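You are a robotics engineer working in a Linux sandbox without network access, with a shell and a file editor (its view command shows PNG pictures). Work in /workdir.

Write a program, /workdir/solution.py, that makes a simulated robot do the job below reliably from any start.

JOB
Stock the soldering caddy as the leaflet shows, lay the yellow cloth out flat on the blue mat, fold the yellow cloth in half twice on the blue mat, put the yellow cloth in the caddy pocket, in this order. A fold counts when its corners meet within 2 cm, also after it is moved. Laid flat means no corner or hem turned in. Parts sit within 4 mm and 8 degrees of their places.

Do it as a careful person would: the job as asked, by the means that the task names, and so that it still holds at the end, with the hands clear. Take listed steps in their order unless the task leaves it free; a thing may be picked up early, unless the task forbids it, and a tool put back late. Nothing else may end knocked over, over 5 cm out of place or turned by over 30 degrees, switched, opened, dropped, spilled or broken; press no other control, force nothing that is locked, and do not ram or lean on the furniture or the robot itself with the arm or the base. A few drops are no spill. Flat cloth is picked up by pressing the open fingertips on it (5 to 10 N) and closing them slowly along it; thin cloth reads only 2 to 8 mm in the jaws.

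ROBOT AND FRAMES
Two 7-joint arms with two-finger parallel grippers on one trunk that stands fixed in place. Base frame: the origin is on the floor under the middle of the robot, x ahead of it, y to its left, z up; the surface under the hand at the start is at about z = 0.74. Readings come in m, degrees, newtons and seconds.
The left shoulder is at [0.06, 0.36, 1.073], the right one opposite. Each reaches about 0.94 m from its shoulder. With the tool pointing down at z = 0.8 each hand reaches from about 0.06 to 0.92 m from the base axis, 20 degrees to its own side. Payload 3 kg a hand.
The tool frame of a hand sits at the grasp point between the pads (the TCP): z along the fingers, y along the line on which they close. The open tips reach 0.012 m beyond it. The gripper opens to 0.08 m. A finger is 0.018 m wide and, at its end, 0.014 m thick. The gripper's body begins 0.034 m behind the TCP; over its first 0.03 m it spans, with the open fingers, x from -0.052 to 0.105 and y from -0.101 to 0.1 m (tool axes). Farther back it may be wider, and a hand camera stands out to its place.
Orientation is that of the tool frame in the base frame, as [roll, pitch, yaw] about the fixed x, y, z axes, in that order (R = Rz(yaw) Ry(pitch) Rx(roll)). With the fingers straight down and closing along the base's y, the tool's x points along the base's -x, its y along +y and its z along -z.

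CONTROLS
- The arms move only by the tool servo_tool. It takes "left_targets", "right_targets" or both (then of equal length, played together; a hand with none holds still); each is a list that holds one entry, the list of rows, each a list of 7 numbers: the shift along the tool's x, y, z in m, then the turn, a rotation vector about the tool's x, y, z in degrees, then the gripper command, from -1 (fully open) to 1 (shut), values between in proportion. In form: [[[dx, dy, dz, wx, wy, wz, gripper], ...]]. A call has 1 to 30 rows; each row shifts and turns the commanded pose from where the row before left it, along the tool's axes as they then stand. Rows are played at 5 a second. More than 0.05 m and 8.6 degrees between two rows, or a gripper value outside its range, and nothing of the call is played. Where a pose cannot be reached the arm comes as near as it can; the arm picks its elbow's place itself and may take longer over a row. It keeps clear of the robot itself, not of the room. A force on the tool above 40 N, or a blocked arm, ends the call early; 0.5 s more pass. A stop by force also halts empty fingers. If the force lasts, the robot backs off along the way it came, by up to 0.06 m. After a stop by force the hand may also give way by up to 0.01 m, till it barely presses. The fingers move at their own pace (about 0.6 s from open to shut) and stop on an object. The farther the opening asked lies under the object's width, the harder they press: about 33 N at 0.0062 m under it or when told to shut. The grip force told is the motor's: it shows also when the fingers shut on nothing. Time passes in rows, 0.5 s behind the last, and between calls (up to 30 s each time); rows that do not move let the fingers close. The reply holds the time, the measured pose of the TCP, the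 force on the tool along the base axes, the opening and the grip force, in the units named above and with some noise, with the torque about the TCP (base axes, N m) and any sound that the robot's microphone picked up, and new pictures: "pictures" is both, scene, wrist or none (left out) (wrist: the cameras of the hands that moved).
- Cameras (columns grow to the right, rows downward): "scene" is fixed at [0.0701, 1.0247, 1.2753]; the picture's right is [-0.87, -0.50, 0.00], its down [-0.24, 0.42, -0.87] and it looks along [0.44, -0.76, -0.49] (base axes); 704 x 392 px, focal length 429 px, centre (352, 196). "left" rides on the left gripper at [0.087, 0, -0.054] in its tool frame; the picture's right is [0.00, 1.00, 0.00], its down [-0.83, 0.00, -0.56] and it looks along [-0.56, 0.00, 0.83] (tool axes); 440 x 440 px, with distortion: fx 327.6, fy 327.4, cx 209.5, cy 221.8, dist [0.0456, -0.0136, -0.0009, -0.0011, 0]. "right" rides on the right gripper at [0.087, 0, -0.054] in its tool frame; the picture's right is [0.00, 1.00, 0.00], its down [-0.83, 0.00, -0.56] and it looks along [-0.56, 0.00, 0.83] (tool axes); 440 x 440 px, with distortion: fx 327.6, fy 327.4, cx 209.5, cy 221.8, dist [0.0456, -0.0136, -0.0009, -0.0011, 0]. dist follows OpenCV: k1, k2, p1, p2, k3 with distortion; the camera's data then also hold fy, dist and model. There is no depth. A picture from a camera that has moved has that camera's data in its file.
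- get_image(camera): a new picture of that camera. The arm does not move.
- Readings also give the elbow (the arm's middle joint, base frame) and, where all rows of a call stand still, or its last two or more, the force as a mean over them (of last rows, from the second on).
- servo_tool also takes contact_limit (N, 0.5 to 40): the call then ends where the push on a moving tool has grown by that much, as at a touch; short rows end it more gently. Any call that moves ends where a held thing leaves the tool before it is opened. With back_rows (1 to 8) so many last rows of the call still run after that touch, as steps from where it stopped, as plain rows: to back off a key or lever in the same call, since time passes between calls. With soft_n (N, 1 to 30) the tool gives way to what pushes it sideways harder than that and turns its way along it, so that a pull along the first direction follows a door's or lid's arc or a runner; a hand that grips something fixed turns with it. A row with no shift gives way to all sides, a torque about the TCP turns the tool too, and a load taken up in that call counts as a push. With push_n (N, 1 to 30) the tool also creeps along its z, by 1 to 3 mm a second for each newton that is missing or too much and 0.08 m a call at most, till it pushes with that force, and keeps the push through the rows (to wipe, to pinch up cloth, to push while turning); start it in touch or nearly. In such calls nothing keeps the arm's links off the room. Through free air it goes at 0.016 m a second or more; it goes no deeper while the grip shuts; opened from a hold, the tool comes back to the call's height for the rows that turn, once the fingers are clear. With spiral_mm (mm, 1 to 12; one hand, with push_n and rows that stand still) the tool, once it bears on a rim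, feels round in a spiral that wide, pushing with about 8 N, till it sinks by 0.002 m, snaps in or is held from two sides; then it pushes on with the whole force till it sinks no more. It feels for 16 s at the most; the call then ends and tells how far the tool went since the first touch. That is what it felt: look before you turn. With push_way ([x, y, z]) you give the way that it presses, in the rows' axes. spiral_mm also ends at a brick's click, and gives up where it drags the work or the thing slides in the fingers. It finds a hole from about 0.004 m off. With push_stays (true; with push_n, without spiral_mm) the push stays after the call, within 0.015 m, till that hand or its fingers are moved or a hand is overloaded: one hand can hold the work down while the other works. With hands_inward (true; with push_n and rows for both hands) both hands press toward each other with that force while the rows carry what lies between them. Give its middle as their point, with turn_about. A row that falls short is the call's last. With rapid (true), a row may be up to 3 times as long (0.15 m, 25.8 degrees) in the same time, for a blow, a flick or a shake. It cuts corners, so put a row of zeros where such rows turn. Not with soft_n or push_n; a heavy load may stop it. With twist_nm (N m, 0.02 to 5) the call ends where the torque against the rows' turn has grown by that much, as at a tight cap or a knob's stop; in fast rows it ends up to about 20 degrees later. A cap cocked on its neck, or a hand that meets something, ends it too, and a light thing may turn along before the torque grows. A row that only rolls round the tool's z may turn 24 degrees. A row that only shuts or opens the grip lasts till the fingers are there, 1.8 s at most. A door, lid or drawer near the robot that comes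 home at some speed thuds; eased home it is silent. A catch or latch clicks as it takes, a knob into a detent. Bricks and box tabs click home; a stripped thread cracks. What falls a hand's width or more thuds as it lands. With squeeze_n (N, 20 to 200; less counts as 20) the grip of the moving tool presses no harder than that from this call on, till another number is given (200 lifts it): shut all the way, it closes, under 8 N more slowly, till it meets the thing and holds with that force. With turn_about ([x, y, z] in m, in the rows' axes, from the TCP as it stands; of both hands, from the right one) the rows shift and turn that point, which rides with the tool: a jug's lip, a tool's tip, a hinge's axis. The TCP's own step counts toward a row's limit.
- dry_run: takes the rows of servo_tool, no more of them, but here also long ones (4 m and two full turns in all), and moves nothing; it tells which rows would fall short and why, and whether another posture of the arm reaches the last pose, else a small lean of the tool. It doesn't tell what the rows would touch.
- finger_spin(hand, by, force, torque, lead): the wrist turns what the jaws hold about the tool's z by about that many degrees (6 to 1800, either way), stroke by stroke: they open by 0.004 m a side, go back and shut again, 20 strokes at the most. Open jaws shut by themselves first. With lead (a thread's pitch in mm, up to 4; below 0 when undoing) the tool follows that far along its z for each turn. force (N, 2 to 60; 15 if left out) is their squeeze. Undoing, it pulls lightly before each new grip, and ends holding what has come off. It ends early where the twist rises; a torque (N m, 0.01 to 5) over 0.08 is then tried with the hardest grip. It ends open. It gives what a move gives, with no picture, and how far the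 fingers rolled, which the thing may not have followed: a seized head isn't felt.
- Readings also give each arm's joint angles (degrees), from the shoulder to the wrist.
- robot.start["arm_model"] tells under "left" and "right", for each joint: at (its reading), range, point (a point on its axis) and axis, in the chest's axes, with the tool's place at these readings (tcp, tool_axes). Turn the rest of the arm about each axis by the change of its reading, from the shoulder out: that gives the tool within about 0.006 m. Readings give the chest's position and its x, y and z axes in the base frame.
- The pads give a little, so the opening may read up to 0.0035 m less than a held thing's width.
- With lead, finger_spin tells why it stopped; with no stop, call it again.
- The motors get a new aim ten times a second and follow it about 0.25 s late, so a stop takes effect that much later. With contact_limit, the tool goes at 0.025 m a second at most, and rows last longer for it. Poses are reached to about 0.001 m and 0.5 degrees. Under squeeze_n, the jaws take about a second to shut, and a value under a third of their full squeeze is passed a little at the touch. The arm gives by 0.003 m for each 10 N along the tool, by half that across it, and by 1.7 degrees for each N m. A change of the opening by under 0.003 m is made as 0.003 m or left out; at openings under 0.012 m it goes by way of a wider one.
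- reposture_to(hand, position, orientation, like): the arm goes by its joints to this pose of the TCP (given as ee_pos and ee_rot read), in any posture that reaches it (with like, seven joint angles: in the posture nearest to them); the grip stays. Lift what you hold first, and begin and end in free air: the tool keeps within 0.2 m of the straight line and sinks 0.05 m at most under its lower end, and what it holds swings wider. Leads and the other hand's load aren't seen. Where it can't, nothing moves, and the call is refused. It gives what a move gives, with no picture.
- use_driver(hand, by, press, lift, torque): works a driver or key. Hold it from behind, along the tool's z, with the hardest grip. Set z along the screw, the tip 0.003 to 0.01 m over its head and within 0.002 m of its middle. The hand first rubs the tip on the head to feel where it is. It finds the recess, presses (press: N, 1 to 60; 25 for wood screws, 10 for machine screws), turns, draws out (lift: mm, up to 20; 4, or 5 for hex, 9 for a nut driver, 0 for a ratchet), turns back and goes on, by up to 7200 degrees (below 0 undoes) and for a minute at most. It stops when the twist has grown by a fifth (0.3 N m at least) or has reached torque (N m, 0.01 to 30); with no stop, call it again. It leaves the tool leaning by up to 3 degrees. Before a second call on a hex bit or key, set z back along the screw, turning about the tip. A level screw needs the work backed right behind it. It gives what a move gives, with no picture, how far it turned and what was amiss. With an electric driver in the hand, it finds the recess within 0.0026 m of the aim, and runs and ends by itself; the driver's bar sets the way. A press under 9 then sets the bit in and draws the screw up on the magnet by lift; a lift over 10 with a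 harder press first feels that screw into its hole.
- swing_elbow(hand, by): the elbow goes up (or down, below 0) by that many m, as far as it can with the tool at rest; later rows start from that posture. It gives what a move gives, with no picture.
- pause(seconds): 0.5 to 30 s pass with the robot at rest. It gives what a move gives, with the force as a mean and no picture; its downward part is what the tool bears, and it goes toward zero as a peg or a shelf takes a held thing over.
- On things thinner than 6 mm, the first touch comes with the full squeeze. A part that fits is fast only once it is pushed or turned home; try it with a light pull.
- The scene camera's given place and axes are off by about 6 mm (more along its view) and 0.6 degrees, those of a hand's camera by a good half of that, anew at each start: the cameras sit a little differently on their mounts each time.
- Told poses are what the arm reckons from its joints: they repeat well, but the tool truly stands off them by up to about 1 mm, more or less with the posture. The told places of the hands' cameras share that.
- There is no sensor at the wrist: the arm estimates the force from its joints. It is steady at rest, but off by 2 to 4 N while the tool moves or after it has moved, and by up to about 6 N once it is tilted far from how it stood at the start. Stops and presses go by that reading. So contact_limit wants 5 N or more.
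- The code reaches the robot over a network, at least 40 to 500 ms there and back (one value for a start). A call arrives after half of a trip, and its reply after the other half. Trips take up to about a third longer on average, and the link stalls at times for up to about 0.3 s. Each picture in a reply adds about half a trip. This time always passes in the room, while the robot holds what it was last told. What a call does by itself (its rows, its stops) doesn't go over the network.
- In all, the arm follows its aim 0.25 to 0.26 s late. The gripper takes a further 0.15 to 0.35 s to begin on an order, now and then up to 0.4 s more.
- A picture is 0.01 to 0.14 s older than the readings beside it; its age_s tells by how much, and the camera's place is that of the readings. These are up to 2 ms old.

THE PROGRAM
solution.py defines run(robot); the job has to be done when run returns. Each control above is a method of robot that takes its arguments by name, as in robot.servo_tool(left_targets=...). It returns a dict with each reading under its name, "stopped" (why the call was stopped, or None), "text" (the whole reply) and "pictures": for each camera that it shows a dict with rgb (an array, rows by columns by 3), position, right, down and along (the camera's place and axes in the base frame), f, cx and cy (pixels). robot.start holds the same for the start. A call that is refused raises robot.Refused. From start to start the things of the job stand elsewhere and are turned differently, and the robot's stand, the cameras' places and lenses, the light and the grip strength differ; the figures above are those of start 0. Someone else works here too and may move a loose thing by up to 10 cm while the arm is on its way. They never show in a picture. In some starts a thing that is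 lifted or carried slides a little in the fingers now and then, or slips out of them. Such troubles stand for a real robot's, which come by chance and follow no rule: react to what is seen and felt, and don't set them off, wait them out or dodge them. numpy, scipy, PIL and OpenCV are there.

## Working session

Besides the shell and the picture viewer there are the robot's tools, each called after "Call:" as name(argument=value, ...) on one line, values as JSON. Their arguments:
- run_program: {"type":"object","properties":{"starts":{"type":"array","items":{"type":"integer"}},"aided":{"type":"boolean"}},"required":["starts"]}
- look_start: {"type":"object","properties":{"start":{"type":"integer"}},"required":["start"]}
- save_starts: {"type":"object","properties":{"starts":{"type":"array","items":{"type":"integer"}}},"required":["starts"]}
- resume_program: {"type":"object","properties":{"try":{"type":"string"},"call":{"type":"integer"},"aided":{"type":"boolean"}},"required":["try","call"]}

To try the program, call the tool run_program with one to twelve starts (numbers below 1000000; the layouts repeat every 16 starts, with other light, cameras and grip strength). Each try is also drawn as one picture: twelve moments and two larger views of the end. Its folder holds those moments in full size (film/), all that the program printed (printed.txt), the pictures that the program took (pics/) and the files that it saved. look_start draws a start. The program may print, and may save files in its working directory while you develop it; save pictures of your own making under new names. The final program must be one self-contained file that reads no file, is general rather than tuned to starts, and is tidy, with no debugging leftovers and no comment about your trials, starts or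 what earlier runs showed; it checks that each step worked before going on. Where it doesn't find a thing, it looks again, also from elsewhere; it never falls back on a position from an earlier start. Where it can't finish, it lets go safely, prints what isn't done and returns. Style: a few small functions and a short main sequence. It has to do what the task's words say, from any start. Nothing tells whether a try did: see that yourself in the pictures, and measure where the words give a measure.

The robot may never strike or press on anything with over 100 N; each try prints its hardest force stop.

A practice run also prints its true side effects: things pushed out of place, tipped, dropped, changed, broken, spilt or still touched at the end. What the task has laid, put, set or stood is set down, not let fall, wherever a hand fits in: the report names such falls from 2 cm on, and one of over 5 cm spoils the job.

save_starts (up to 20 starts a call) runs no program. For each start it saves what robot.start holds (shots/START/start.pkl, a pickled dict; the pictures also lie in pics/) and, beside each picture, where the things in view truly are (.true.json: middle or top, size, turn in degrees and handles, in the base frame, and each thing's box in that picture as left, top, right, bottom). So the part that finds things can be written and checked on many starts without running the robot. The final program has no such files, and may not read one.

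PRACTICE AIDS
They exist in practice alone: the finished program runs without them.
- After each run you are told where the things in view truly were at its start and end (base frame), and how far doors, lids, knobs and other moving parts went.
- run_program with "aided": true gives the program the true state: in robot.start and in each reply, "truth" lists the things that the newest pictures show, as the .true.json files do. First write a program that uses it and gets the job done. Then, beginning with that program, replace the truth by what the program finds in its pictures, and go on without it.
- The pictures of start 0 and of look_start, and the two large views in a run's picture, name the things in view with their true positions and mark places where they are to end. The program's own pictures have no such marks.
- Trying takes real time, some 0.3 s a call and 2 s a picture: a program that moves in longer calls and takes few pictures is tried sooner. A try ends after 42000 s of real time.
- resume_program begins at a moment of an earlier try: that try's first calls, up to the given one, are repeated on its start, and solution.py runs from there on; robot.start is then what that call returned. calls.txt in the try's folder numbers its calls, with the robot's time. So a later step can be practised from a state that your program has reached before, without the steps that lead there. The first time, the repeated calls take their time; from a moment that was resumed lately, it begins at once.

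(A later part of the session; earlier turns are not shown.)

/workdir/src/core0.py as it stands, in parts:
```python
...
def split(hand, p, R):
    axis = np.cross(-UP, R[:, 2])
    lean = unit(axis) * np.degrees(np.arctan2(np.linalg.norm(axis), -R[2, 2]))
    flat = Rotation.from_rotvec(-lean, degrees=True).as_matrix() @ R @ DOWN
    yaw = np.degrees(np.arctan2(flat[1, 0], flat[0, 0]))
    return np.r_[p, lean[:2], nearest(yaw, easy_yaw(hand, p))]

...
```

```bash
cd /workdir && cat src/core0.py src/view0.py exp/dbg.py exp/e6.py
```

```text
import itertools
import cv2
import numpy as np
from scipy import ndimage
from scipy.optimize import least_squares
from scipy.spatial.transform import Rotation

UP = np.array([0.0, 0.0, 1.0])
DOWN = np.diag([-1.0, 1.0, -1.0])

def unit(v):
    v = np.asarray(v, float)
    return v / max(np.linalg.norm(v), 1e-12)

def turn(axis, degrees):
    return Rotation.from_rotvec(unit(axis) * np.radians(degrees)).as_matrix()

def tool(yaw=0.0, pitch=0.0, roll=0.0):
    """Fingers down, turned by yaw; pitch > 0 swings the tips toward the camera's side."""
    return turn(UP, yaw) @ turn([1, 0, 0], roll) @ turn([0, 1, 0], pitch) @ DOWN

SHOULDER = {"left": np.array([0.06, 0.36]), "right": np.array([0.06, -0.36])}

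def heading(v):
    return np.degrees(np.arctan2(v[1], v[0]))

def toward(degrees):
    return np.array([np.cos(np.radians(degrees)), np.sin(np.radians(degrees))])

def easy_yaw(hand, p):
    return heading(np.asarray(p)[:2] - SHOULDER[hand]) + (-45 if hand == "left" else 45)

def nearest(angle, to, period=360):
    return to + (angle - to + period / 2) % period - period / 2

def split(hand, p, R):
    axis = np.cross(-UP, R[:, 2])
    lean = unit(axis) * np.degrees(np.arctan2(np.linalg.norm(axis), -R[2, 2]))
    flat = Rotation.from_rotvec(-lean, degrees=True).as_matrix() @ R @ DOWN
    yaw = np.degrees(np.arctan2(flat[1, 0], flat[0, 0]))
    return np.r_[p, lean[:2], nearest(yaw, easy_yaw(hand, p))]

def join(a):
    return Rotation.from_rotvec([a[0], a[1], 0], degrees=True).as_matrix() @ turn(UP, a[2]) @ DOWN

class Rig:
    def __init__(self, robot):
        self.robot, self.now = robot, robot.start
        self.jaw = {h: -1.0 if self.width(h) > 0.07 else 1.0 for h in ("left", "right")}

    def pose(self, hand):
        return (np.array(self.now[hand + "_ee_pos"]),
                Rotation.from_euler("xyz", self.now[hand + "_ee_rot"], degrees=True).as_matrix())

    def width(self, hand):
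        return self.now[hand + "_grip_width"]

    def force(self, hand):
        return np.array(self.now[hand + "_ft_force"])

    def play(self, tracks, pictures="none", **options):
        count = len(next(iter(tracks.values())))
        for first in range(0, count, 30):
            rows = {}
            for hand, track in tracks.items():
                p, R = self.pose(hand)
                rows[hand + "_targets"] = [[]]
                for q, S, jaw in track[first:first + 30]:
                    spin = Rotation.from_matrix(R.T @ S).as_rotvec(degrees=True)
                    rows[hand + "_targets"][0].append([float(v) for v in (*R.T @ (q - p), *spin, jaw)])
                    p, R, self.jaw[hand] = q, S, jaw
            self.now = self.robot.servo_tool(**rows, **options, pictures=pictures if first + 30 >= count else "none")
            if self.now["stopped"]:
                log("  STOP", self.now["t"], self.now["stopped"][:110])
                break
        return self.now["stopped"]

    def move(self, speed=0.2, **kw):
        ways = {h: kw.pop(h) for h in ("left", "right") if h in kw}
        ways = {h: w if isinstance(w, list) else [w] for h, w in ways.items()}
        at = {h: np.r_[split(h, *self.pose(h)), self.jaw[h]] for h in ways}
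        tracks = {h: [] for h in ways}
        for goals in zip(*ways.values()):
            to = {h: np.r_[np.r_[g[0], at[h][3:6]] if g[1] is None else split(h, *g[:2]),
                           at[h][6] if len(g) < 3 else 1 - g[2] / 0.04] for h, g in zip(ways, goals)}
            steps = max(max(np.linalg.norm((to[h] - at[h])[:3]) / (speed / 5),
                            np.linalg.norm((to[h] - at[h])[3:6]) / 7.5, 1) for h in ways)
            for s in np.linspace(0, 1, int(np.ceil(steps)) + 1)[1:]:
                for h in ways:
                    a = at[h] + s * (to[h] - at[h])
                    tracks[h].append((a[:3], join(a[3:6]), np.clip(a[6], -1, 1)))
            at = to
        return self.play(tracks, **kw)

    def grip(self, width, hands, rows=1, **kw):
        return self.play({h: [(*self.pose(h), self.jaw[h] + (1 - width / 0.04 - self.jaw[h]) * (i + 1) / rows) for i in range(rows)] for h in hands}, **kw)
class View:
    def __init__(self, shot, mount=np.zeros(6)):
        self.rgb, self.shot = shot["rgb"], shot
        told = np.c_[shot["right"], shot["down"], shot["along"]]
        self.R = Rotation.from_matrix(told).as_matrix() @ Rotation.from_rotvec(mount[3:]).as_matrix()
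        self.at = shot["position"] + told @ mount[:3]
        self.K = np.array([[shot["f"], 0, shot["cx"]], [0, shot.get("fy", shot["f"]), shot["cy"]], [0, 0, 1]])
        self.dist = np.array(shot.get("dist", np.zeros(5)), float)

    def pixels(self, points):
        c = (points - self.at) @ self.R
        x, y = (np.clip(c[..., i] / np.maximum(c[..., 2], 1e-6), -1.5, 1.5) for i in (0, 1))
        k1, k2, p1, p2, _ = self.dist
        r2 = x * x + y * y
        gain = 1 + r2 * (k1 + k2 * r2)
        u = x * gain + 2 * p1 * x * y + p2 * (r2 + 2 * x * x)
        v = y * gain + p1 * (r2 + 2 * y * y) + 2 * p2 * x * y
        return np.stack([u * self.K[0, 0] + self.K[0, 2], v * self.K[1, 1] + self.K[1, 2]], -1)

    def rays(self, pixels):
        flat = cv2.undistortPoints(np.array(pixels, float).reshape(-1, 1, 2), self.K, self.dist)[:, 0]
        return np.c_[flat, np.ones(len(flat))] @ self.R.T

    def on_level(self, pixels, z):
        rays = self.rays(pixels)
        return self.at + rays * ((z - self.at[2]) / rays[:, 2:])

def yellow(rgb):
    r, g, b = cv2.GaussianBlur(rgb.astype(np.float32), (0, 0), 0.7).transpose(2, 0, 1)
    return (np.minimum(r, g) - b > 0.35 * r + 4) & (g > 0.62 * r) & (r > 0.9 * g)

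def cloth_outline(view, z=0.743):
    outlines, _ = cv2.findContours(yellow(view.rgb).astype(np.uint8), cv2.RETR_EXTERNAL, cv2.CHAIN_APPROX_NONE)
    return view.on_level(max(outlines, key=cv2.contourArea)[:, 0], z)[:, :2]
import time as _time
_T0=_time.time()
_LOG=open('log.txt','w')
def log(*a):
    print(*[np.round(x,4).tolist() if isinstance(x,(np.ndarray,np.floating)) else x for x in a],file=_LOG,flush=True)
def say(rig, tag, hand='right'):
    n=rig.now
    log(tag, 't',n['t'], 'real %.0f'%(_time.time()-_T0), hand[0], n[hand+'_ee_pos'], n[hand+'_ee_rot'], 'F', n[hand+'_ft_force'], 'w', n[hand+'_grip_width'], n['stopped'] or '')
def truth(rig, name='yellow cloth'):
    for t in rig.now.get('truth',[]):
        if t['name']==name: return t
def cl(rig,tag):
    c=truth(rig)
    if c: log(tag,c['own_corners'],c['lies_open'])
def cam_pose(c, yaw=0, pitch=34.2):
    R=tool(yaw,pitch)
    return np.array(c)-R@np.array([.087,0,-.054]), R
def look_at(c, target, xhint):
    a=unit(np.array(target,float)-c); r=unit(np.cross(xhint,a)); d=np.cross(a,r)
    C=np.array([[0,1,0],[-.827,0,-.562],[-.562,0,.827]]).T
    R=np.c_[r,d,a]@C.T
    R=Rotation.from_matrix(R).as_matrix()
    return np.array(c)-R@np.array([.087,0,-.054]), R
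L=.28; MAT=.74
def at(xy,z): return np.array([xy[0],xy[1],MAT+z])
def lens(c,yaw,dip):
    R=tool(yaw,34.2-90+dip); return np.array(c)-R@np.array([.087,0,-.054]),R
def watch(p,yaw,dist,dip=0):
    d=np.r_[toward(yaw)*np.cos(np.radians(dip)),-np.sin(np.radians(dip))]
    return lens(np.array(p)-d*dist,yaw,dip)
def snap(rig,hand,wait=0):
    if wait: rig.now=rig.robot.pause(seconds=wait)
    r=rig.robot.get_image(camera=hand)
    if 'truth' in r: rig.now['truth']=r['truth']
    return View(r['pictures'][hand])
def contour(view):
    outlines,_=cv2.findContours(yellow(view.rgb).astype(np.uint8),cv2.RETR_EXTERNAL,cv2.CHAIN_APPROX_NONE)
    return max(outlines,key=cv2.contourArea)[:,0]
def upright(view,p):
    rays=view.rays(contour(view)); n=unit((p-view.at)*[1,1,0])
    return view.at+rays*(((p-view.at)@n)/(rays@n))[:,None], np.array([-n[1],n[0],0])
def meet(origins,points):
    A=[np.eye(3)-np.outer(unit(p-o),unit(p-o)) for o,p in zip(origins,points)]
    x=np.linalg.solve(sum(A),sum(a@o for a,o in zip(A,origins)))
    return x,max(np.linalg.norm(a@(x-o)) for a,o in zip(A,origins))
def lowest(view,p):
    o,side=upright(view,p); z=o[:,2].min(); tip=o[o[:,2]<z+.0015].mean(0)
    band=o[abs(o[:,2]-z-.022)<.003]@side; band=band[abs(band-tip@side)<.05]
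    return tip,np.ptp(band) if len(band) else .05,band.mean()-tip@side if len(band) else 0,side
def corners(rig): return np.array(truth(rig)['own_corners'])
def run(robot):
    rig=Rig(robot)
    allt={t['name']:t for t in robot.start['truth']}
    bx,by,_=allt['caddy board']['centre']; x0=bx-.185; ye=by-.25
    over=cam_pose([x0+.25,ye-.2,1.22],0,34)
    S=np.array([max(.47,x0+.17),ye-.07]); HL=-90; HR=85
    rig.move(speed=.24,right=over,left=watch(at(S,.36),HL,.40))
    for k in range(3):
        o=cloth_outline(snap(rig,'right'),.755); m=o.mean(0); g=m+toward(-120+100*k)*.025
        rig.move(speed=.24,right=[(at(g,.11),tool(0),.07),(at(g,.04),None)])
        rig.play({'right':[(*rig.pose('right'),j) for j in np.r_[[-.75]*5,np.linspace(-.75,1,7)[1:]]]},push_n=5); say(rig,'heap')
        if rig.width('right')>.001: break
        rig.move(speed=.24,right=over+(.08,))
    top=at(S,.60)
    rig.move(speed=.22,right=[(at(g,.2),None),(top,tool(0))]); say(rig,'hang'); say(rig,'','left')
    obs=[]
    for a in (0,60,120):
        if a: rig.move(right=(top,tool(a)))
        v=snap(rig,'left',.8); tip,w,mid,side=lowest(v,top); T=turn(UP,-a)
        obs.append((top+T@(v.at-top),top+T@(tip-top),w,T@side)); log('view',a,tip,w,mid); cl(rig,'  true')
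    tip,err=meet([o[0] for o in obs],[o[1] for o in obs])
    phi=min(range(0,180,3),key=lambda f: sum((o[2]-.003-max(q[2] for q in obs)*abs(o[3][:2]@toward(f)))**2 for o in obs))
    a=nearest(HL-phi,70,180); tip=top+turn(UP,a)@(tip-top); log('tip',tip,err,phi,a)
    goal=at(S,.30); top=top+(goal-tip)
    rig.move(right=(top,tool(a)),left=watch(goal,HL-28,.27)); say(rig,'present'); say(rig,'','left')
    v1=snap(rig,'left',1); rig.move(left=watch(goal,HL+28,.27)); v2=snap(rig,'left')
    tip,err=meet([v1.at,v2.at],[lowest(v,goal)[0] for v in (v1,v2)]); log('tip',tip,err); cl(rig,'  true')
    R=tool(HL,-120); g=tip+UP*.013+R[:,2]*.002
    rig.move(left=[(g-R[:,2]*.08,R,.05),(g-R[:,2]*.03,None),(g-R[:,2]*.01,None),(g,None)],pictures='both'); say(rig,'near','left')
    rig.grip(0,['left'],pictures='wrist'); say(rig,'A','left'); cl(rig,'  true')
    if rig.width('left')<.001: return
    hold=at(S+[0,.04],.56); pr=rig.pose('right')[0]
    rig.move(left=[(g+[0,.05,.08],tool(HL,-60)),(hold,tool(HL,0))],right=[((pr+at(S+[0,-.14],.42))/2,None),(at(S+[0,-.14],.42),None)]); say(rig,'swap','left')
    rig.grip(.06,['right'])
    rig.move(right=[(at(S+[0,-.25],.46),None,.08),watch(hold-UP*.22,HR,.36,15)]); say(rig,'watch')
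    for a in (-90,-60,-30,0,30,60):
        rig.move(left=(hold,tool(a))); v=snap(rig,'right',.7); C=corners(rig)-hold; log('scan',a,C@turn(UP,a))
    say(rig,'scanned','left')
    C=C@turn(UP,a); d=np.linalg.norm(C,axis=1); side=[i for i in range(4) if .2<d[i]<.31]; mid=(np.array(truth(rig)['centre'])-hold)@turn(UP,a)
    if not side: return
    b=max(side,key=lambda i: np.linalg.norm((C[i]-mid)[:2])); az=heading(C[b]-mid)
    a=np.clip(nearest(HR+180-az,-85),-235,70); log('B',b,az,a)
    rig.move(left=(hold,tool(a))); snap(rig,'right',1.); Bp=corners(rig)[b]
    R=tool(HR,-90); g=Bp+R[:,2]*.008+UP*.012
    rig.move(right=[(g-R[:,2]*.08,R,.045),(g-R[:,2]*.03,None),(g-R[:,2]*.01,None),(g,None)],pictures='both'); say(rig,'near')
    rig.grip(0,['right'],pictures='wrist'); say(rig,'B'); cl(rig,'  true')
    if rig.width('right')<.001: return
    half=(np.linalg.norm(g-hold)-.003)/2; u=toward(12); v=toward(102)
    near=np.array([x0+.025,ye-.095])-v*L/2+u*.015; far=near+u*.31
    rig.move(left=(hold-UP*.03,tool(-78)),right=(at(hold[:2]-v*.18,.4),tool(102,-45)))
    path=[(far,.33),(far,.28),(near+u*.04,.035),(near,.02)]
    rig.move(speed=.15,left=[(at(m+v*half,z),tool(-78)) for m,z in path[:1]],right=[(at(m-v*half,z),tool(102)) for m,z in path[:1]],pictures='both'); cl(rig,'  hang2')
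    rig.move(speed=.15,left=[(at(m+v*half,z),tool(-78)) for m,z in path[1:]],right=[(at(m-v*half,z),tool(102)) for m,z in path[1:]],pictures='wrist')
    rig.grip(.02,['left','right'])
    rig.move(**{h:[(rig.pose(h)[0]+[*-u*.02,.004],None),(rig.pose(h)[0]+[*-u*.03,.08],None)] for h in ('left','right')})
    rig.move(speed=.24,right=over+(.08,),left=(at([x0+.2,ye+.2],.3),tool(-60),.08)); snap(rig,'right'); cl(rig,'end'); say(rig,'end')
```

```bash
cd /workdir && for s in 7 9; do echo == $s; cut -c1-260 runs/008_start$s/log.txt; done; ls runs/008_start7/pics runs/008_start7/film; cat m.py
```

```text
== 7
heap t 12.8 real 103 r [0.5257, -0.2588, 0.7626] [-179.9, 0.1, -179.9] F [-0.9, 2.1, 5.1] w 0.0072 
hang t 16.9 real 157 r [0.4706, -0.1504, 1.3378] [180.0, -0.2, 180.0] F [0.4, 0.1, 0.2] w 0.0065 
 t 16.9 real 157 l [0.4699, 0.1564, 1.1421] [179.9, 55.9, 90.0] F [0.9, -0.9, 0.7] w 0.0802 
view 0 [0.4763, -0.15, 1.1252] 0.0365 0.0087
  true [[0.474, -0.149, 1.119], [0.503, -0.213, 1.217], [0.426, -0.143, 1.266], [0.463, -0.091, 1.225]] 0.12
view 60 [0.4715, -0.15, 1.1277] 0.0426 0.003
  true [[0.469, -0.145, 1.122], [0.538, -0.151, 1.218], [0.443, -0.185, 1.267], [0.414, -0.127, 1.229]] 0.11
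view 120 [0.4637, -0.15, 1.1304] 0.011 -0.002
  true [[0.464, -0.144, 1.121], [0.502, -0.088, 1.219], [0.488, -0.191, 1.267], [0.421, -0.184, 1.228]] 0.12
tip [0.4637, -0.1463, 1.1274] 0.0027 141 129.0
present t 32.1 real 369 r [0.4762, -0.1539, 1.2534] [180.0, -0.1, -51.2] F [-0.1, -0.4, 0.1] w 0.0061 
 t 32.1 real 369 l [0.5517, 0.0056, 1.0813] [-179.7, 55.6, 61.9] F [1.2, 1.0, 1.4] w 0.0802 
tip [0.4705, -0.1492, 1.0397] 0.0005
  true [[0.471, -0.149, 1.034], [0.501, -0.088, 1.132], [0.501, -0.192, 1.181], [0.433, -0.196, 1.14]] 0.11
near t 42.7 real 590 l [0.4707, -0.1517, 1.0544] [-0.3, 59.7, -90.3] F [0.3, 0.8, 2.5] w 0.0502 
A t 44.9 real 633 l [0.4706, -0.1516, 1.0545] [-0.3, 59.7, -90.2] F [0.5, 0.8, 2.5] w 0.0019 
  true [[0.471, -0.149, 1.034], [0.501, -0.087, 1.132], [0.501, -0.192, 1.181], [0.433, -0.196, 1.14]] 0.12
swap t 49.6 real 734 l [0.4693, -0.1118, 1.2965] [180.0, -0.5, 89.9] F [0.3, -5.5, -5.9] w 0.0019 
watch t 55.1 real 810 r [0.4481, -0.3576, 1.1868] [179.8, 40.4, -95.3] F [0.5, 0.6, 0.7] w 0.0802 
scan -90 [[-0.013, 0.001, 0.011], [-0.034, -0.009, -0.239], [-0.017, 0.009, -0.386], [-0.011, -0.011, -0.267]]
scan -60 [[-0.0138, 0.0022, 0.012], [-0.0306, -0.017, -0.239], [-0.0175, 0.0078, -0.386], [-0.0127, -0.01, -0.267]]
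scan -30 [[-0.013, 0.0006, 0.012], [-0.0318, -0.0149, -0.238], [-0.0161, 0.0138, -0.385], [-0.014, -0.0058, -0.267]]
scan 0 [[-0.011, 0.001, 0.011], [-0.032, -0.013, -0.239], [-0.015, 0.016, -0.386], [-0.015, -0.004, -0.268]]
scan 30 [[-0.0103, 0.0002, 0.011], [-0.0318, -0.0151, -0.239], [-0.0148, 0.0143, -0.386], [-0.0147, -0.0054, -0.268]]
scan 60 [[-0.0103, -0.0002, 0.012], [-0.0327, -0.0154, -0.238], [-0.0143, 0.0148, -0.385], [-0.014, -0.0058, -0.266]]
scanned t 79.7 real 1097 l [0.4699, -0.1103, 1.3008] [-179.8, 0.1, -120.0] F [2.3, 0.4, -0.3] w 0.0019 
B 1 -162.0948 67.0948
near t 87.5 real 1176 r [0.4723, -0.1381, 1.0742] [-153.9, 90.0, -68.7] F [-2.1, 3.4, -1.5] w 0.0448 
B t 89.9 real 1191 r [0.4723, -0.138, 1.0743] [-160.3, 90.0, -75.2] F [-2.3, 3.5, -1.6] w 0.0019 
  true [[0.467, -0.119, 1.311], [0.472, -0.146, 1.062], [0.466, -0.121, 0.914], [0.494, -0.135, 1.034]] 0.09
  hang2 [[0.647, -0.12, 1.081], [0.699, -0.367, 1.078], [0.729, -0.369, 0.787], [0.696, -0.313, 0.894]] 0.14
end [[0.31, -0.207, 0.741], [0.369, -0.439, 0.741], [0.661, -0.392, 0.741], [0.544, -0.341, 0.743]] 0.67
end t 112.6 real 1397 r [0.5931, -0.2819, 1.1255] [-180.0, -34.2, 179.9] F [-0.8, 0.7, 0.0] w 0.0802 
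== 9
heap t 15.5 real 134 r [0.5307, -0.2757, 0.7643] [179.7, 0.0, -179.9] F [-0.6, -1.0, 5.1] w 0.0026 
hang t 18.9 real 165 r [0.4707, -0.1468, 1.3387] [-179.7, 0.0, 180.0] F [-0.9, -1.4, -0.2] w 0.0026 
 t 18.9 real 165 l [0.47, 0.1564, 1.1415] [-180.0, 55.7, 90.0] F [-1.3, 1.3, 1.8] w 0.0801 
view 0 [0.4131, -0.1499, 1.0858] 0.028 0.0077
  true [[0.521, -0.117, 1.087], [0.52, -0.21, 1.227], [0.509, -0.191, 1.194], [0.412, -0.154, 1.082]] 0.14
view 60 [0.4521, -0.15, 1.0887] 0.0573 -0.0042
  true [[0.465, -0.104, 1.086], [0.545, -0.129, 1.228], [0.528, -0.133, 1.196], [0.449, -0.206, 1.083]] 0.14
view 120 [0.4605, -0.15, 1.0883] 0.0927 -0.0004
  true [[0.427, -0.134, 1.086], [0.482, -0.072, 1.228], [0.482, -0.09, 1.196], [0.512, -0.19, 1.083]] 0.14
tip [0.4272, -0.1448, 1.0872] 0.0162 72 18.0
present t 31.9 real 276 r [0.5127, -0.1544, 1.2924] [180.0, -0.1, -161.8] F [-1.3, 0.8, 1.9] w 0.0026 
 t 31.9 real 276 l [0.5535, 0.0052, 1.0814] [-179.7, 55.9, 62.1] F [-1.3, 1.1, 2.3] w 0.0801 
tip [0.5067, -0.1467, 1.0388] 0.0003
  true [[0.537, -0.118, 1.037], [0.584, -0.189, 1.178], [0.568, -0.181, 1.149], [0.464, -0.188, 1.036]] 0.14
near t 40.2 real 332 l [0.5057, -0.1494, 1.0532] [0.4, 60.1, -90.2] F [-4.0, 1.5, 2.1] w 0.0499 
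A t 42.6 real 350 l [0.5057, -0.1498, 1.053] [0.3, 60.2, -90.2] F [-3.9, 1.2, 2.3] w 0.0029 
  true [[0.506, -0.16, 1.07], [0.583, -0.191, 1.179], [0.567, -0.184, 1.149], [0.466, -0.186, 1.035]] 0.14
swap t 46.8 real 388 l [0.4705, -0.1094, 1.2997] [-179.9, 0.0, 90.4] F [-1.5, 0.4, -0.3] w 0.0029 
watch t 51.6 real 439 r [0.4486, -0.3557, 1.1897] [179.6, 40.7, -95.0] F [-0.4, -1.4, 0.0] w 0.0798 
scan -90 [[0.009, -0.0, -0.017], [-0.007, 0.017, -0.264], [0.042, 0.001, -0.379], [-0.003, 0.068, -0.242]]
scan -60 [[0.0086, 0.0008, -0.017], [-0.0061, 0.0174, -0.266], [0.0323, -0.006, -0.38], [0.0037, 0.0683, -0.242]]
scan -30 [[0.0081, 0.0, -0.017], [-0.0062, 0.0207, -0.266], [0.0283, -0.0091, -0.381], [0.0043, 0.0706, -0.241]]
scan 0 [[0.009, -0.0, -0.017], [-0.007, 0.023, -0.267], [0.031, -0.01, -0.381], [0.002, 0.072, -0.241]]
scan 30 [[0.0081, -0.0, -0.017], [-0.007, 0.026, -0.267], [0.0272, -0.0088, -0.382], [0.0034, 0.0719, -0.241]]
scan 60 [[0.0081, 0.0, -0.016], [-0.0074, 0.0269, -0.265], [0.0288, -0.0099, -0.38], [0.0033, 0.0723, -0.24]]
scanned t 68.9 real 673 l [0.4702, -0.1097, 1.3008] [-179.9, 0.1, -120.0] F [-1.2, 0.6, -0.4] w 0.0029 
B 3 105.9638 -200.9638
near t 82.0 real 835 r [0.461, -0.1764, 1.0712] [2.3, 90.0, 87.5] F [-0.3, 0.1, 1.1] w 0.045 
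B t 83.5 real 853 r [0.461, -0.1759, 1.0711] [0.9, 90.0, 86.1] F [0.0, 0.0, 1.2] w 0.0021 
  true [[0.459, -0.106, 1.283], [0.467, -0.125, 1.034], [0.437, -0.09, 0.919], [0.46, -0.183, 1.06]] 0.1
  hang2 [[0.65, -0.141, 1.056], [0.674, -0.274, 0.834], [0.716, -0.377, 0.784], [0.698, -0.371, 1.078]] 0.11
end [[0.332, -0.225, 0.769], [0.583, -0.269, 0.741], [0.66, -0.391, 0.741], [0.369, -0.442, 0.741]] 0.71
end t 100.3 real 1060 r [0.3783, -0.4202, 0.8597] [177.8, 0.3, -84.8] F [-1.5, -1.2, 1.0] w 0.0239 
runs/008_start7/film:
00_0s.png
01_13s.png
02_19s.png
03_29s.png
04_43s.png
05_55s.png
06_61s.png
07_74s.png
08_88s.png
09_98s.png
10_105s.png
11_114s.png

runs/008_start7/pics:
000_left.json
000_left.png
000_right.json
000_right.png
000_scene.json
000_scene.png
002_right.json
002_right.png
010_left.json
010_left.png
014_left.json
014_left.png
018_left.json
018_left.png
021_left.json
021_left.png
024_left.json
024_left.png
025_left.json
025_left.png
025_scene.json
025_scene.png
026_left.json
026_left.png
034_right.json
034_right.png
038_right.json
038_right.png
042_right.json
042_right.png
045_right.json
045_right.png
049_right.json
049_right.png
053_right.json
053_right.png
056_right.json
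056_right.png
057_right.json
057_right.png
057_scene.json
057_scene.png
058_right.json
058_right.png
061_left.json
061_left.png
061_right.json
061_right.png
061_scene.json
061_scene.png
062_left.json
062_left.png
062_right.json
062_right.png
068_right.json
068_right.png
#!/usr/bin/env python3
# montage: m.py RUNPREFIX [from to] [cols] [scale] [filter]
import sys,glob,cv2,numpy as np,os
run=sorted(glob.glob('runs/'+sys.argv[1]+'*'))[0]
a=int(sys.argv[2]) if len(sys.argv)>2 else 1; b=int(sys.argv[3]) if len(sys.argv)>3 else 9999
cols=int(sys.argv[4]) if len(sys.argv)>4 else 4; sc=float(sys.argv[5]) if len(sys.argv)>5 else .8
flt=sys.argv[6] if len(sys.argv)>6 else ''
ims=[]
for f in sorted(glob.glob(run+'/pics/*.png'),key=lambda f:(int(os.path.basename(f).split('_')[0]),f)):
    n=os.path.basename(f); k=int(n.split('_')[0])
    if not a<=k<=b or flt not in n: continue
    im=cv2.imread(f)
    if 'scene' in n:
        h=int(im.shape[0]*440/im.shape[1]); im=np.vstack([cv2.resize(im,(440,h),interpolation=cv2.INTER_AREA),np.zeros((440-h,440,3),np.uint8)])
    else: im=im[::-1,::-1]
    im=cv2.resize(im,None,fx=sc,fy=sc,interpolation=cv2.INTER_AREA if sc<1 else cv2.INTER_CUBIC)
    cv2.putText(im,n[:-4],(3,im.shape[0]-5),0,.45,(0,255,255),1); ims.append(im)
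while len(ims)%cols: ims.append(ims[0]*0)
cv2.imwrite('v/m.png',np.vstack([np.hstack(ims[i:i+cols]) for i in range(0,len(ims),cols)]))
```

```bash
cd /workdir && ./m.py 008_start7 0 40 6 0.6
```

```text
(no output)
```

```bash
cd /workdir && ./m.py 008_start7 1 99 6 0.6
```

```text
(no output)
```

View /workdir/v/m.png

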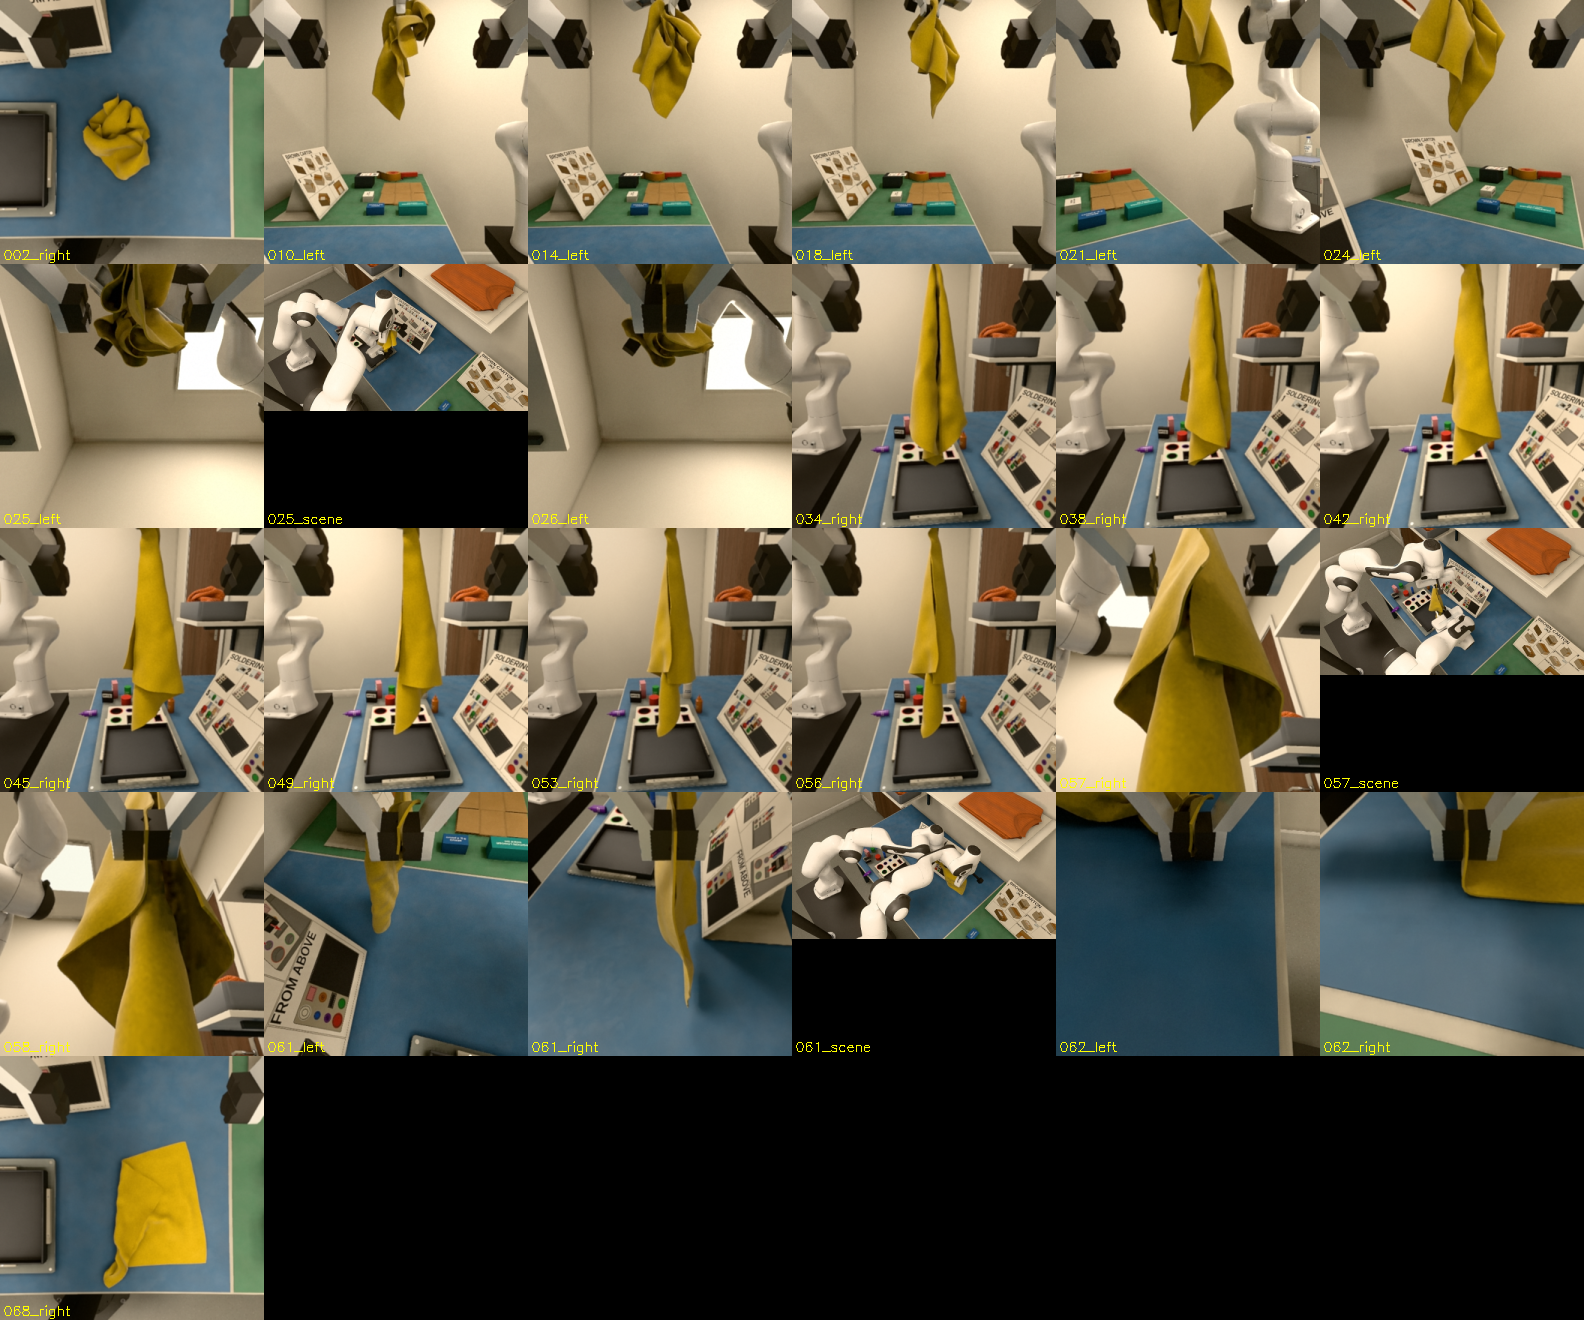

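```bash
cd /workdir && python3 -c "
import cv2,numpy as np,glob
ims=[]
for s in (7,9,5):
    fs=sorted(glob.glob(f'runs/008_start{s}/film/*'))
    print([f.split('/')[-1] for f in fs], cv2.imread(fs[0]).shape)
    row=[cv2.resize(cv2.imread(f),(640,480)) for f in fs[8:11]]
    ims.append(np.hstack(row))
cv2.imwrite('v/m.png',np.vstack(ims))
"; for s in 5 2 13 0; do echo == $s; grep -A30 '^A t' runs/008_start$s/log.txt | grep -v -E 'scan -|scan 0|scan 30|watch'| cut -c1-200; done
```

```text
['00_0s.png', '01_13s.png', '02_19s.png', '03_29s.png', '04_43s.png', '05_55s.png', '06_61s.png', '07_74s.png', '08_88s.png', '09_98s.png', '10_105s.png', '11_114s.png'] (400, 640, 3)
['00_0s.png', '01_6s.png', '02_23s.png', '03_28s.png', '04_40s.png', '05_47s.png', '06_59s.png', '07_65s.png', '08_82s.png', '09_88s.png', '10_96s.png', '11_100s.png'] (400, 640, 3)
['00_0s.png', '01_16s.png', '02_22s.png', '03_35s.png', '04_42s.png', '05_53s.png', '06_58s.png', '07_71s.png', '08_77s.png', '09_86s.png', '10_93s.png', '11_99s.png'] (400, 640, 3)
== 5
A t 43.6 real 399 l [0.4604, -0.1613, 1.0517] [0.1, 60.3, -90.1] F [-0.2, 2.6, 0.8] w 0.0018 
  true [[0.46, -0.158, 1.033], [0.543, -0.181, 1.077], [0.519, -0.218, 1.107], [0.434, -0.168, 1.11]] 0.14
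swap t 47.5 real 454 l [0.4684, -0.112, 1.2957] [179.9, 0.1, 89.8] F [-1.1, -8.5, -11.1] w 0.0021 
scan 60 [[-0.0112, -0.0007, 0.011], [-0.047, -0.0006, -0.255], [0.0395, -0.0465, -0.392], [-0.0283, 0.001, -0.275]]
scanned t 70.6 real 786 l [0.4703, -0.1098, 1.2995] [179.7, -0.3, -120.1] F [0.8, 1.4, -1.5] w 0.0018 
B 1 178.4486 70.0
near t 76.8 real 856 r [0.453, -0.1459, 1.0586] [5.2, 90.0, 90.4] F [-2.4, -2.3, 3.9] w 0.0447 
B t 78.6 real 877 r [0.453, -0.146, 1.0585] [-172.3, 90.0, -87.2] F [-2.3, -2.1, 3.9] w 0.0026 
  true [[0.466, -0.122, 1.312], [0.452, -0.156, 1.046], [0.525, -0.09, 0.909], [0.454, -0.136, 1.026]] 0.1
  hang2 [[0.645, -0.117, 1.083], [0.701, -0.371, 1.08], [0.715, -0.395, 0.787], [0.71, -0.388, 1.057]] 0.12
end [[0.337, -0.175, 0.744], [0.369, -0.444, 0.741], [0.663, -0.414, 0.741], [0.398, -0.458, 0.742]] 0.5
end t 98.8 real 1156 r [0.5917, -0.28, 1.1268] [-179.8, -34.0, -179.9] F [-0.7, 2.8, 3.1] w 0.0798 
== 2
A t 51.7 real 526 l [0.4972, 0.0014, 1.052] [0.5, 60.2, -89.9] F [0.1, -1.0, 3.2] w 0.002 
  true [[0.481, 0.057, 1.043], [0.498, -0.001, 1.035], [0.472, 0.001, 1.152], [0.469, 0.017, 1.14]] 0.14
swap t 55.5 real 601 l [0.5205, 0.0414, 1.2997] [-179.9, -0.1, 90.3] F [-1.0, -0.9, -2.3] w 0.002 
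scan 60 [[0.0708, 0.0074, -0.226], [-0.0161, -0.0001, 0.007], [0.003, -0.0352, -0.263], [-0.0231, 0.004, -0.374]]
scanned t 76.1 real 864 l [0.5202, 0.0402, 1.3003] [-179.7, 0.3, -119.7] F [-0.4, 0.7, -0.1] w 0.002 
B 0 -2.7995 -92.2005
near t 85.4 real 984 r [0.5148, -0.0157, 1.0912] [-29.6, 89.8, 55.6] F [-2.3, 0.8, 2.4] w 0.045 
B t 88.1 real 1014 r [0.5143, -0.0155, 1.0912] [-31.7, 89.8, 53.4] F [-2.3, 0.7, 2.4] w 0.0029 
  true [[0.514, -0.019, 1.079], [0.521, 0.056, 1.307], [0.485, 0.078, 1.04], [0.548, 0.066, 0.927]] 0.12
  hang2 [[0.748, -0.209, 1.073], [0.697, 0.027, 1.078], [0.714, -0.225, 0.97], [0.792, -0.243, 0.896]] 0.17
end [[0.417, -0.288, 0.769], [0.393, -0.044, 0.759], [0.469, -0.249, 0.741], [0.577, -0.331, 0.741]] 0.37
end t 105.7 real 1202 r [0.6418, -0.1319, 1.1262] [179.5, -34.0, -179.8] F [0.4, -0.1, 0.2] w 0.08 
== 13
A t 49.5 real 627 l [0.5213, -0.1571, 1.0519] [-0.3, 59.8, -90.4] F [2.4, 2.3, 1.4] w 0.0019 
  true [[0.521, -0.157, 1.037], [0.52, -0.064, 1.153], [0.494, -0.169, 1.189], [0.461, -0.106, 1.144]] 0.12
swap t 54.2 real 727 l [0.5174, -0.1124, 1.2969] [179.7, -0.2, 90.3] F [0.0, -5.1, -7.7] w 0.0019 
scan 60 [[-0.0103, -0.0002, 0.008], [0.0336, -0.0522, -0.255], [0.0466, -0.0528, -0.388], [-0.0535, -0.0193, -0.26]]
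scanned t 83.0 real 1085 l [0.5203, -0.1096, 1.2994] [-179.9, 0.1, -120.0] F [-1.0, 2.2, 1.6] w 0.0019 
B 3 -169.6538 70.0
near t 90.7 real 1170 r [0.5202, -0.1595, 1.0509] [-141.1, 89.9, -55.9] F [0.2, -3.1, -2.6] w 0.0449 
B t 92.9 real 1185 r [0.52, -0.1594, 1.0509] [-143.2, 89.9, -58.1] F [0.2, -3.4, -2.5] w 0.0019 
  true [[0.516, -0.121, 1.309], [0.583, -0.091, 1.046], [0.583, -0.078, 0.912], [0.519, -0.168, 1.041]] 0.1
  hang2 [[0.653, -0.107, 1.122], [0.613, -0.129, 0.861], [0.72, -0.344, 0.795], [0.729, -0.367, 1.086]] 0.11
end [[0.706, -0.133, 0.756], [0.699, -0.17, 0.741], [0.748, -0.426, 0.741], [0.725, -0.289, 0.765]] 0.28
end t 111.1 real 1331 r [0.6415, -0.2801, 1.1256] [-179.7, -34.0, -179.8] F [-1.0, -2.9, -1.4] w 0.08 
== 0
A t 45.1 real 400 l [0.5693, -0.1563, 1.0557] [-0.1, 60.1, -90.1] F [1.5, 0.5, -5.5] w 0.0019 
  true [[0.54, -0.119, 1.053], [0.571, -0.158, 1.034], [0.581, -0.178, 1.11], [0.567, -0.212, 1.145]] 0.14
swap t 49.0 real 457 l [0.5702, -0.1095, 1.2831] [-179.9, 6.0, 90.2] F [-1.1, -0.7, -0.5] w 0.0019 
scan 60 [[0.0302, -0.0103, -0.235], [0.0112, 0.0226, -0.006], [-0.0189, 0.0007, -0.277], [-0.0439, -0.03, -0.382]]
scanned t 66.0 real 696 l [0.5648, -0.1053, 1.2849] [-177.8, 3.4, 126.0] F [-0.3, -1.3, -0.4] w 0.0019 
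B 0 1.1892 -96.1892
near t 71.4 real 773 r [0.5951, -0.081, 1.0783] [76.4, 89.6, 161.8] F [0.0, 1.3, 0.2] w 0.045 
B t 73.7 real 799 r [0.5951, -0.0813, 1.0783] [77.2, 89.6, 162.6] F [0.0, 1.3, 0.3] w 0.0 
  true [[0.545, -0.085, 1.063], [0.556, -0.087, 1.294], [0.586, -0.05, 1.03], [0.564, -0.045, 0.928]] 0.15
```

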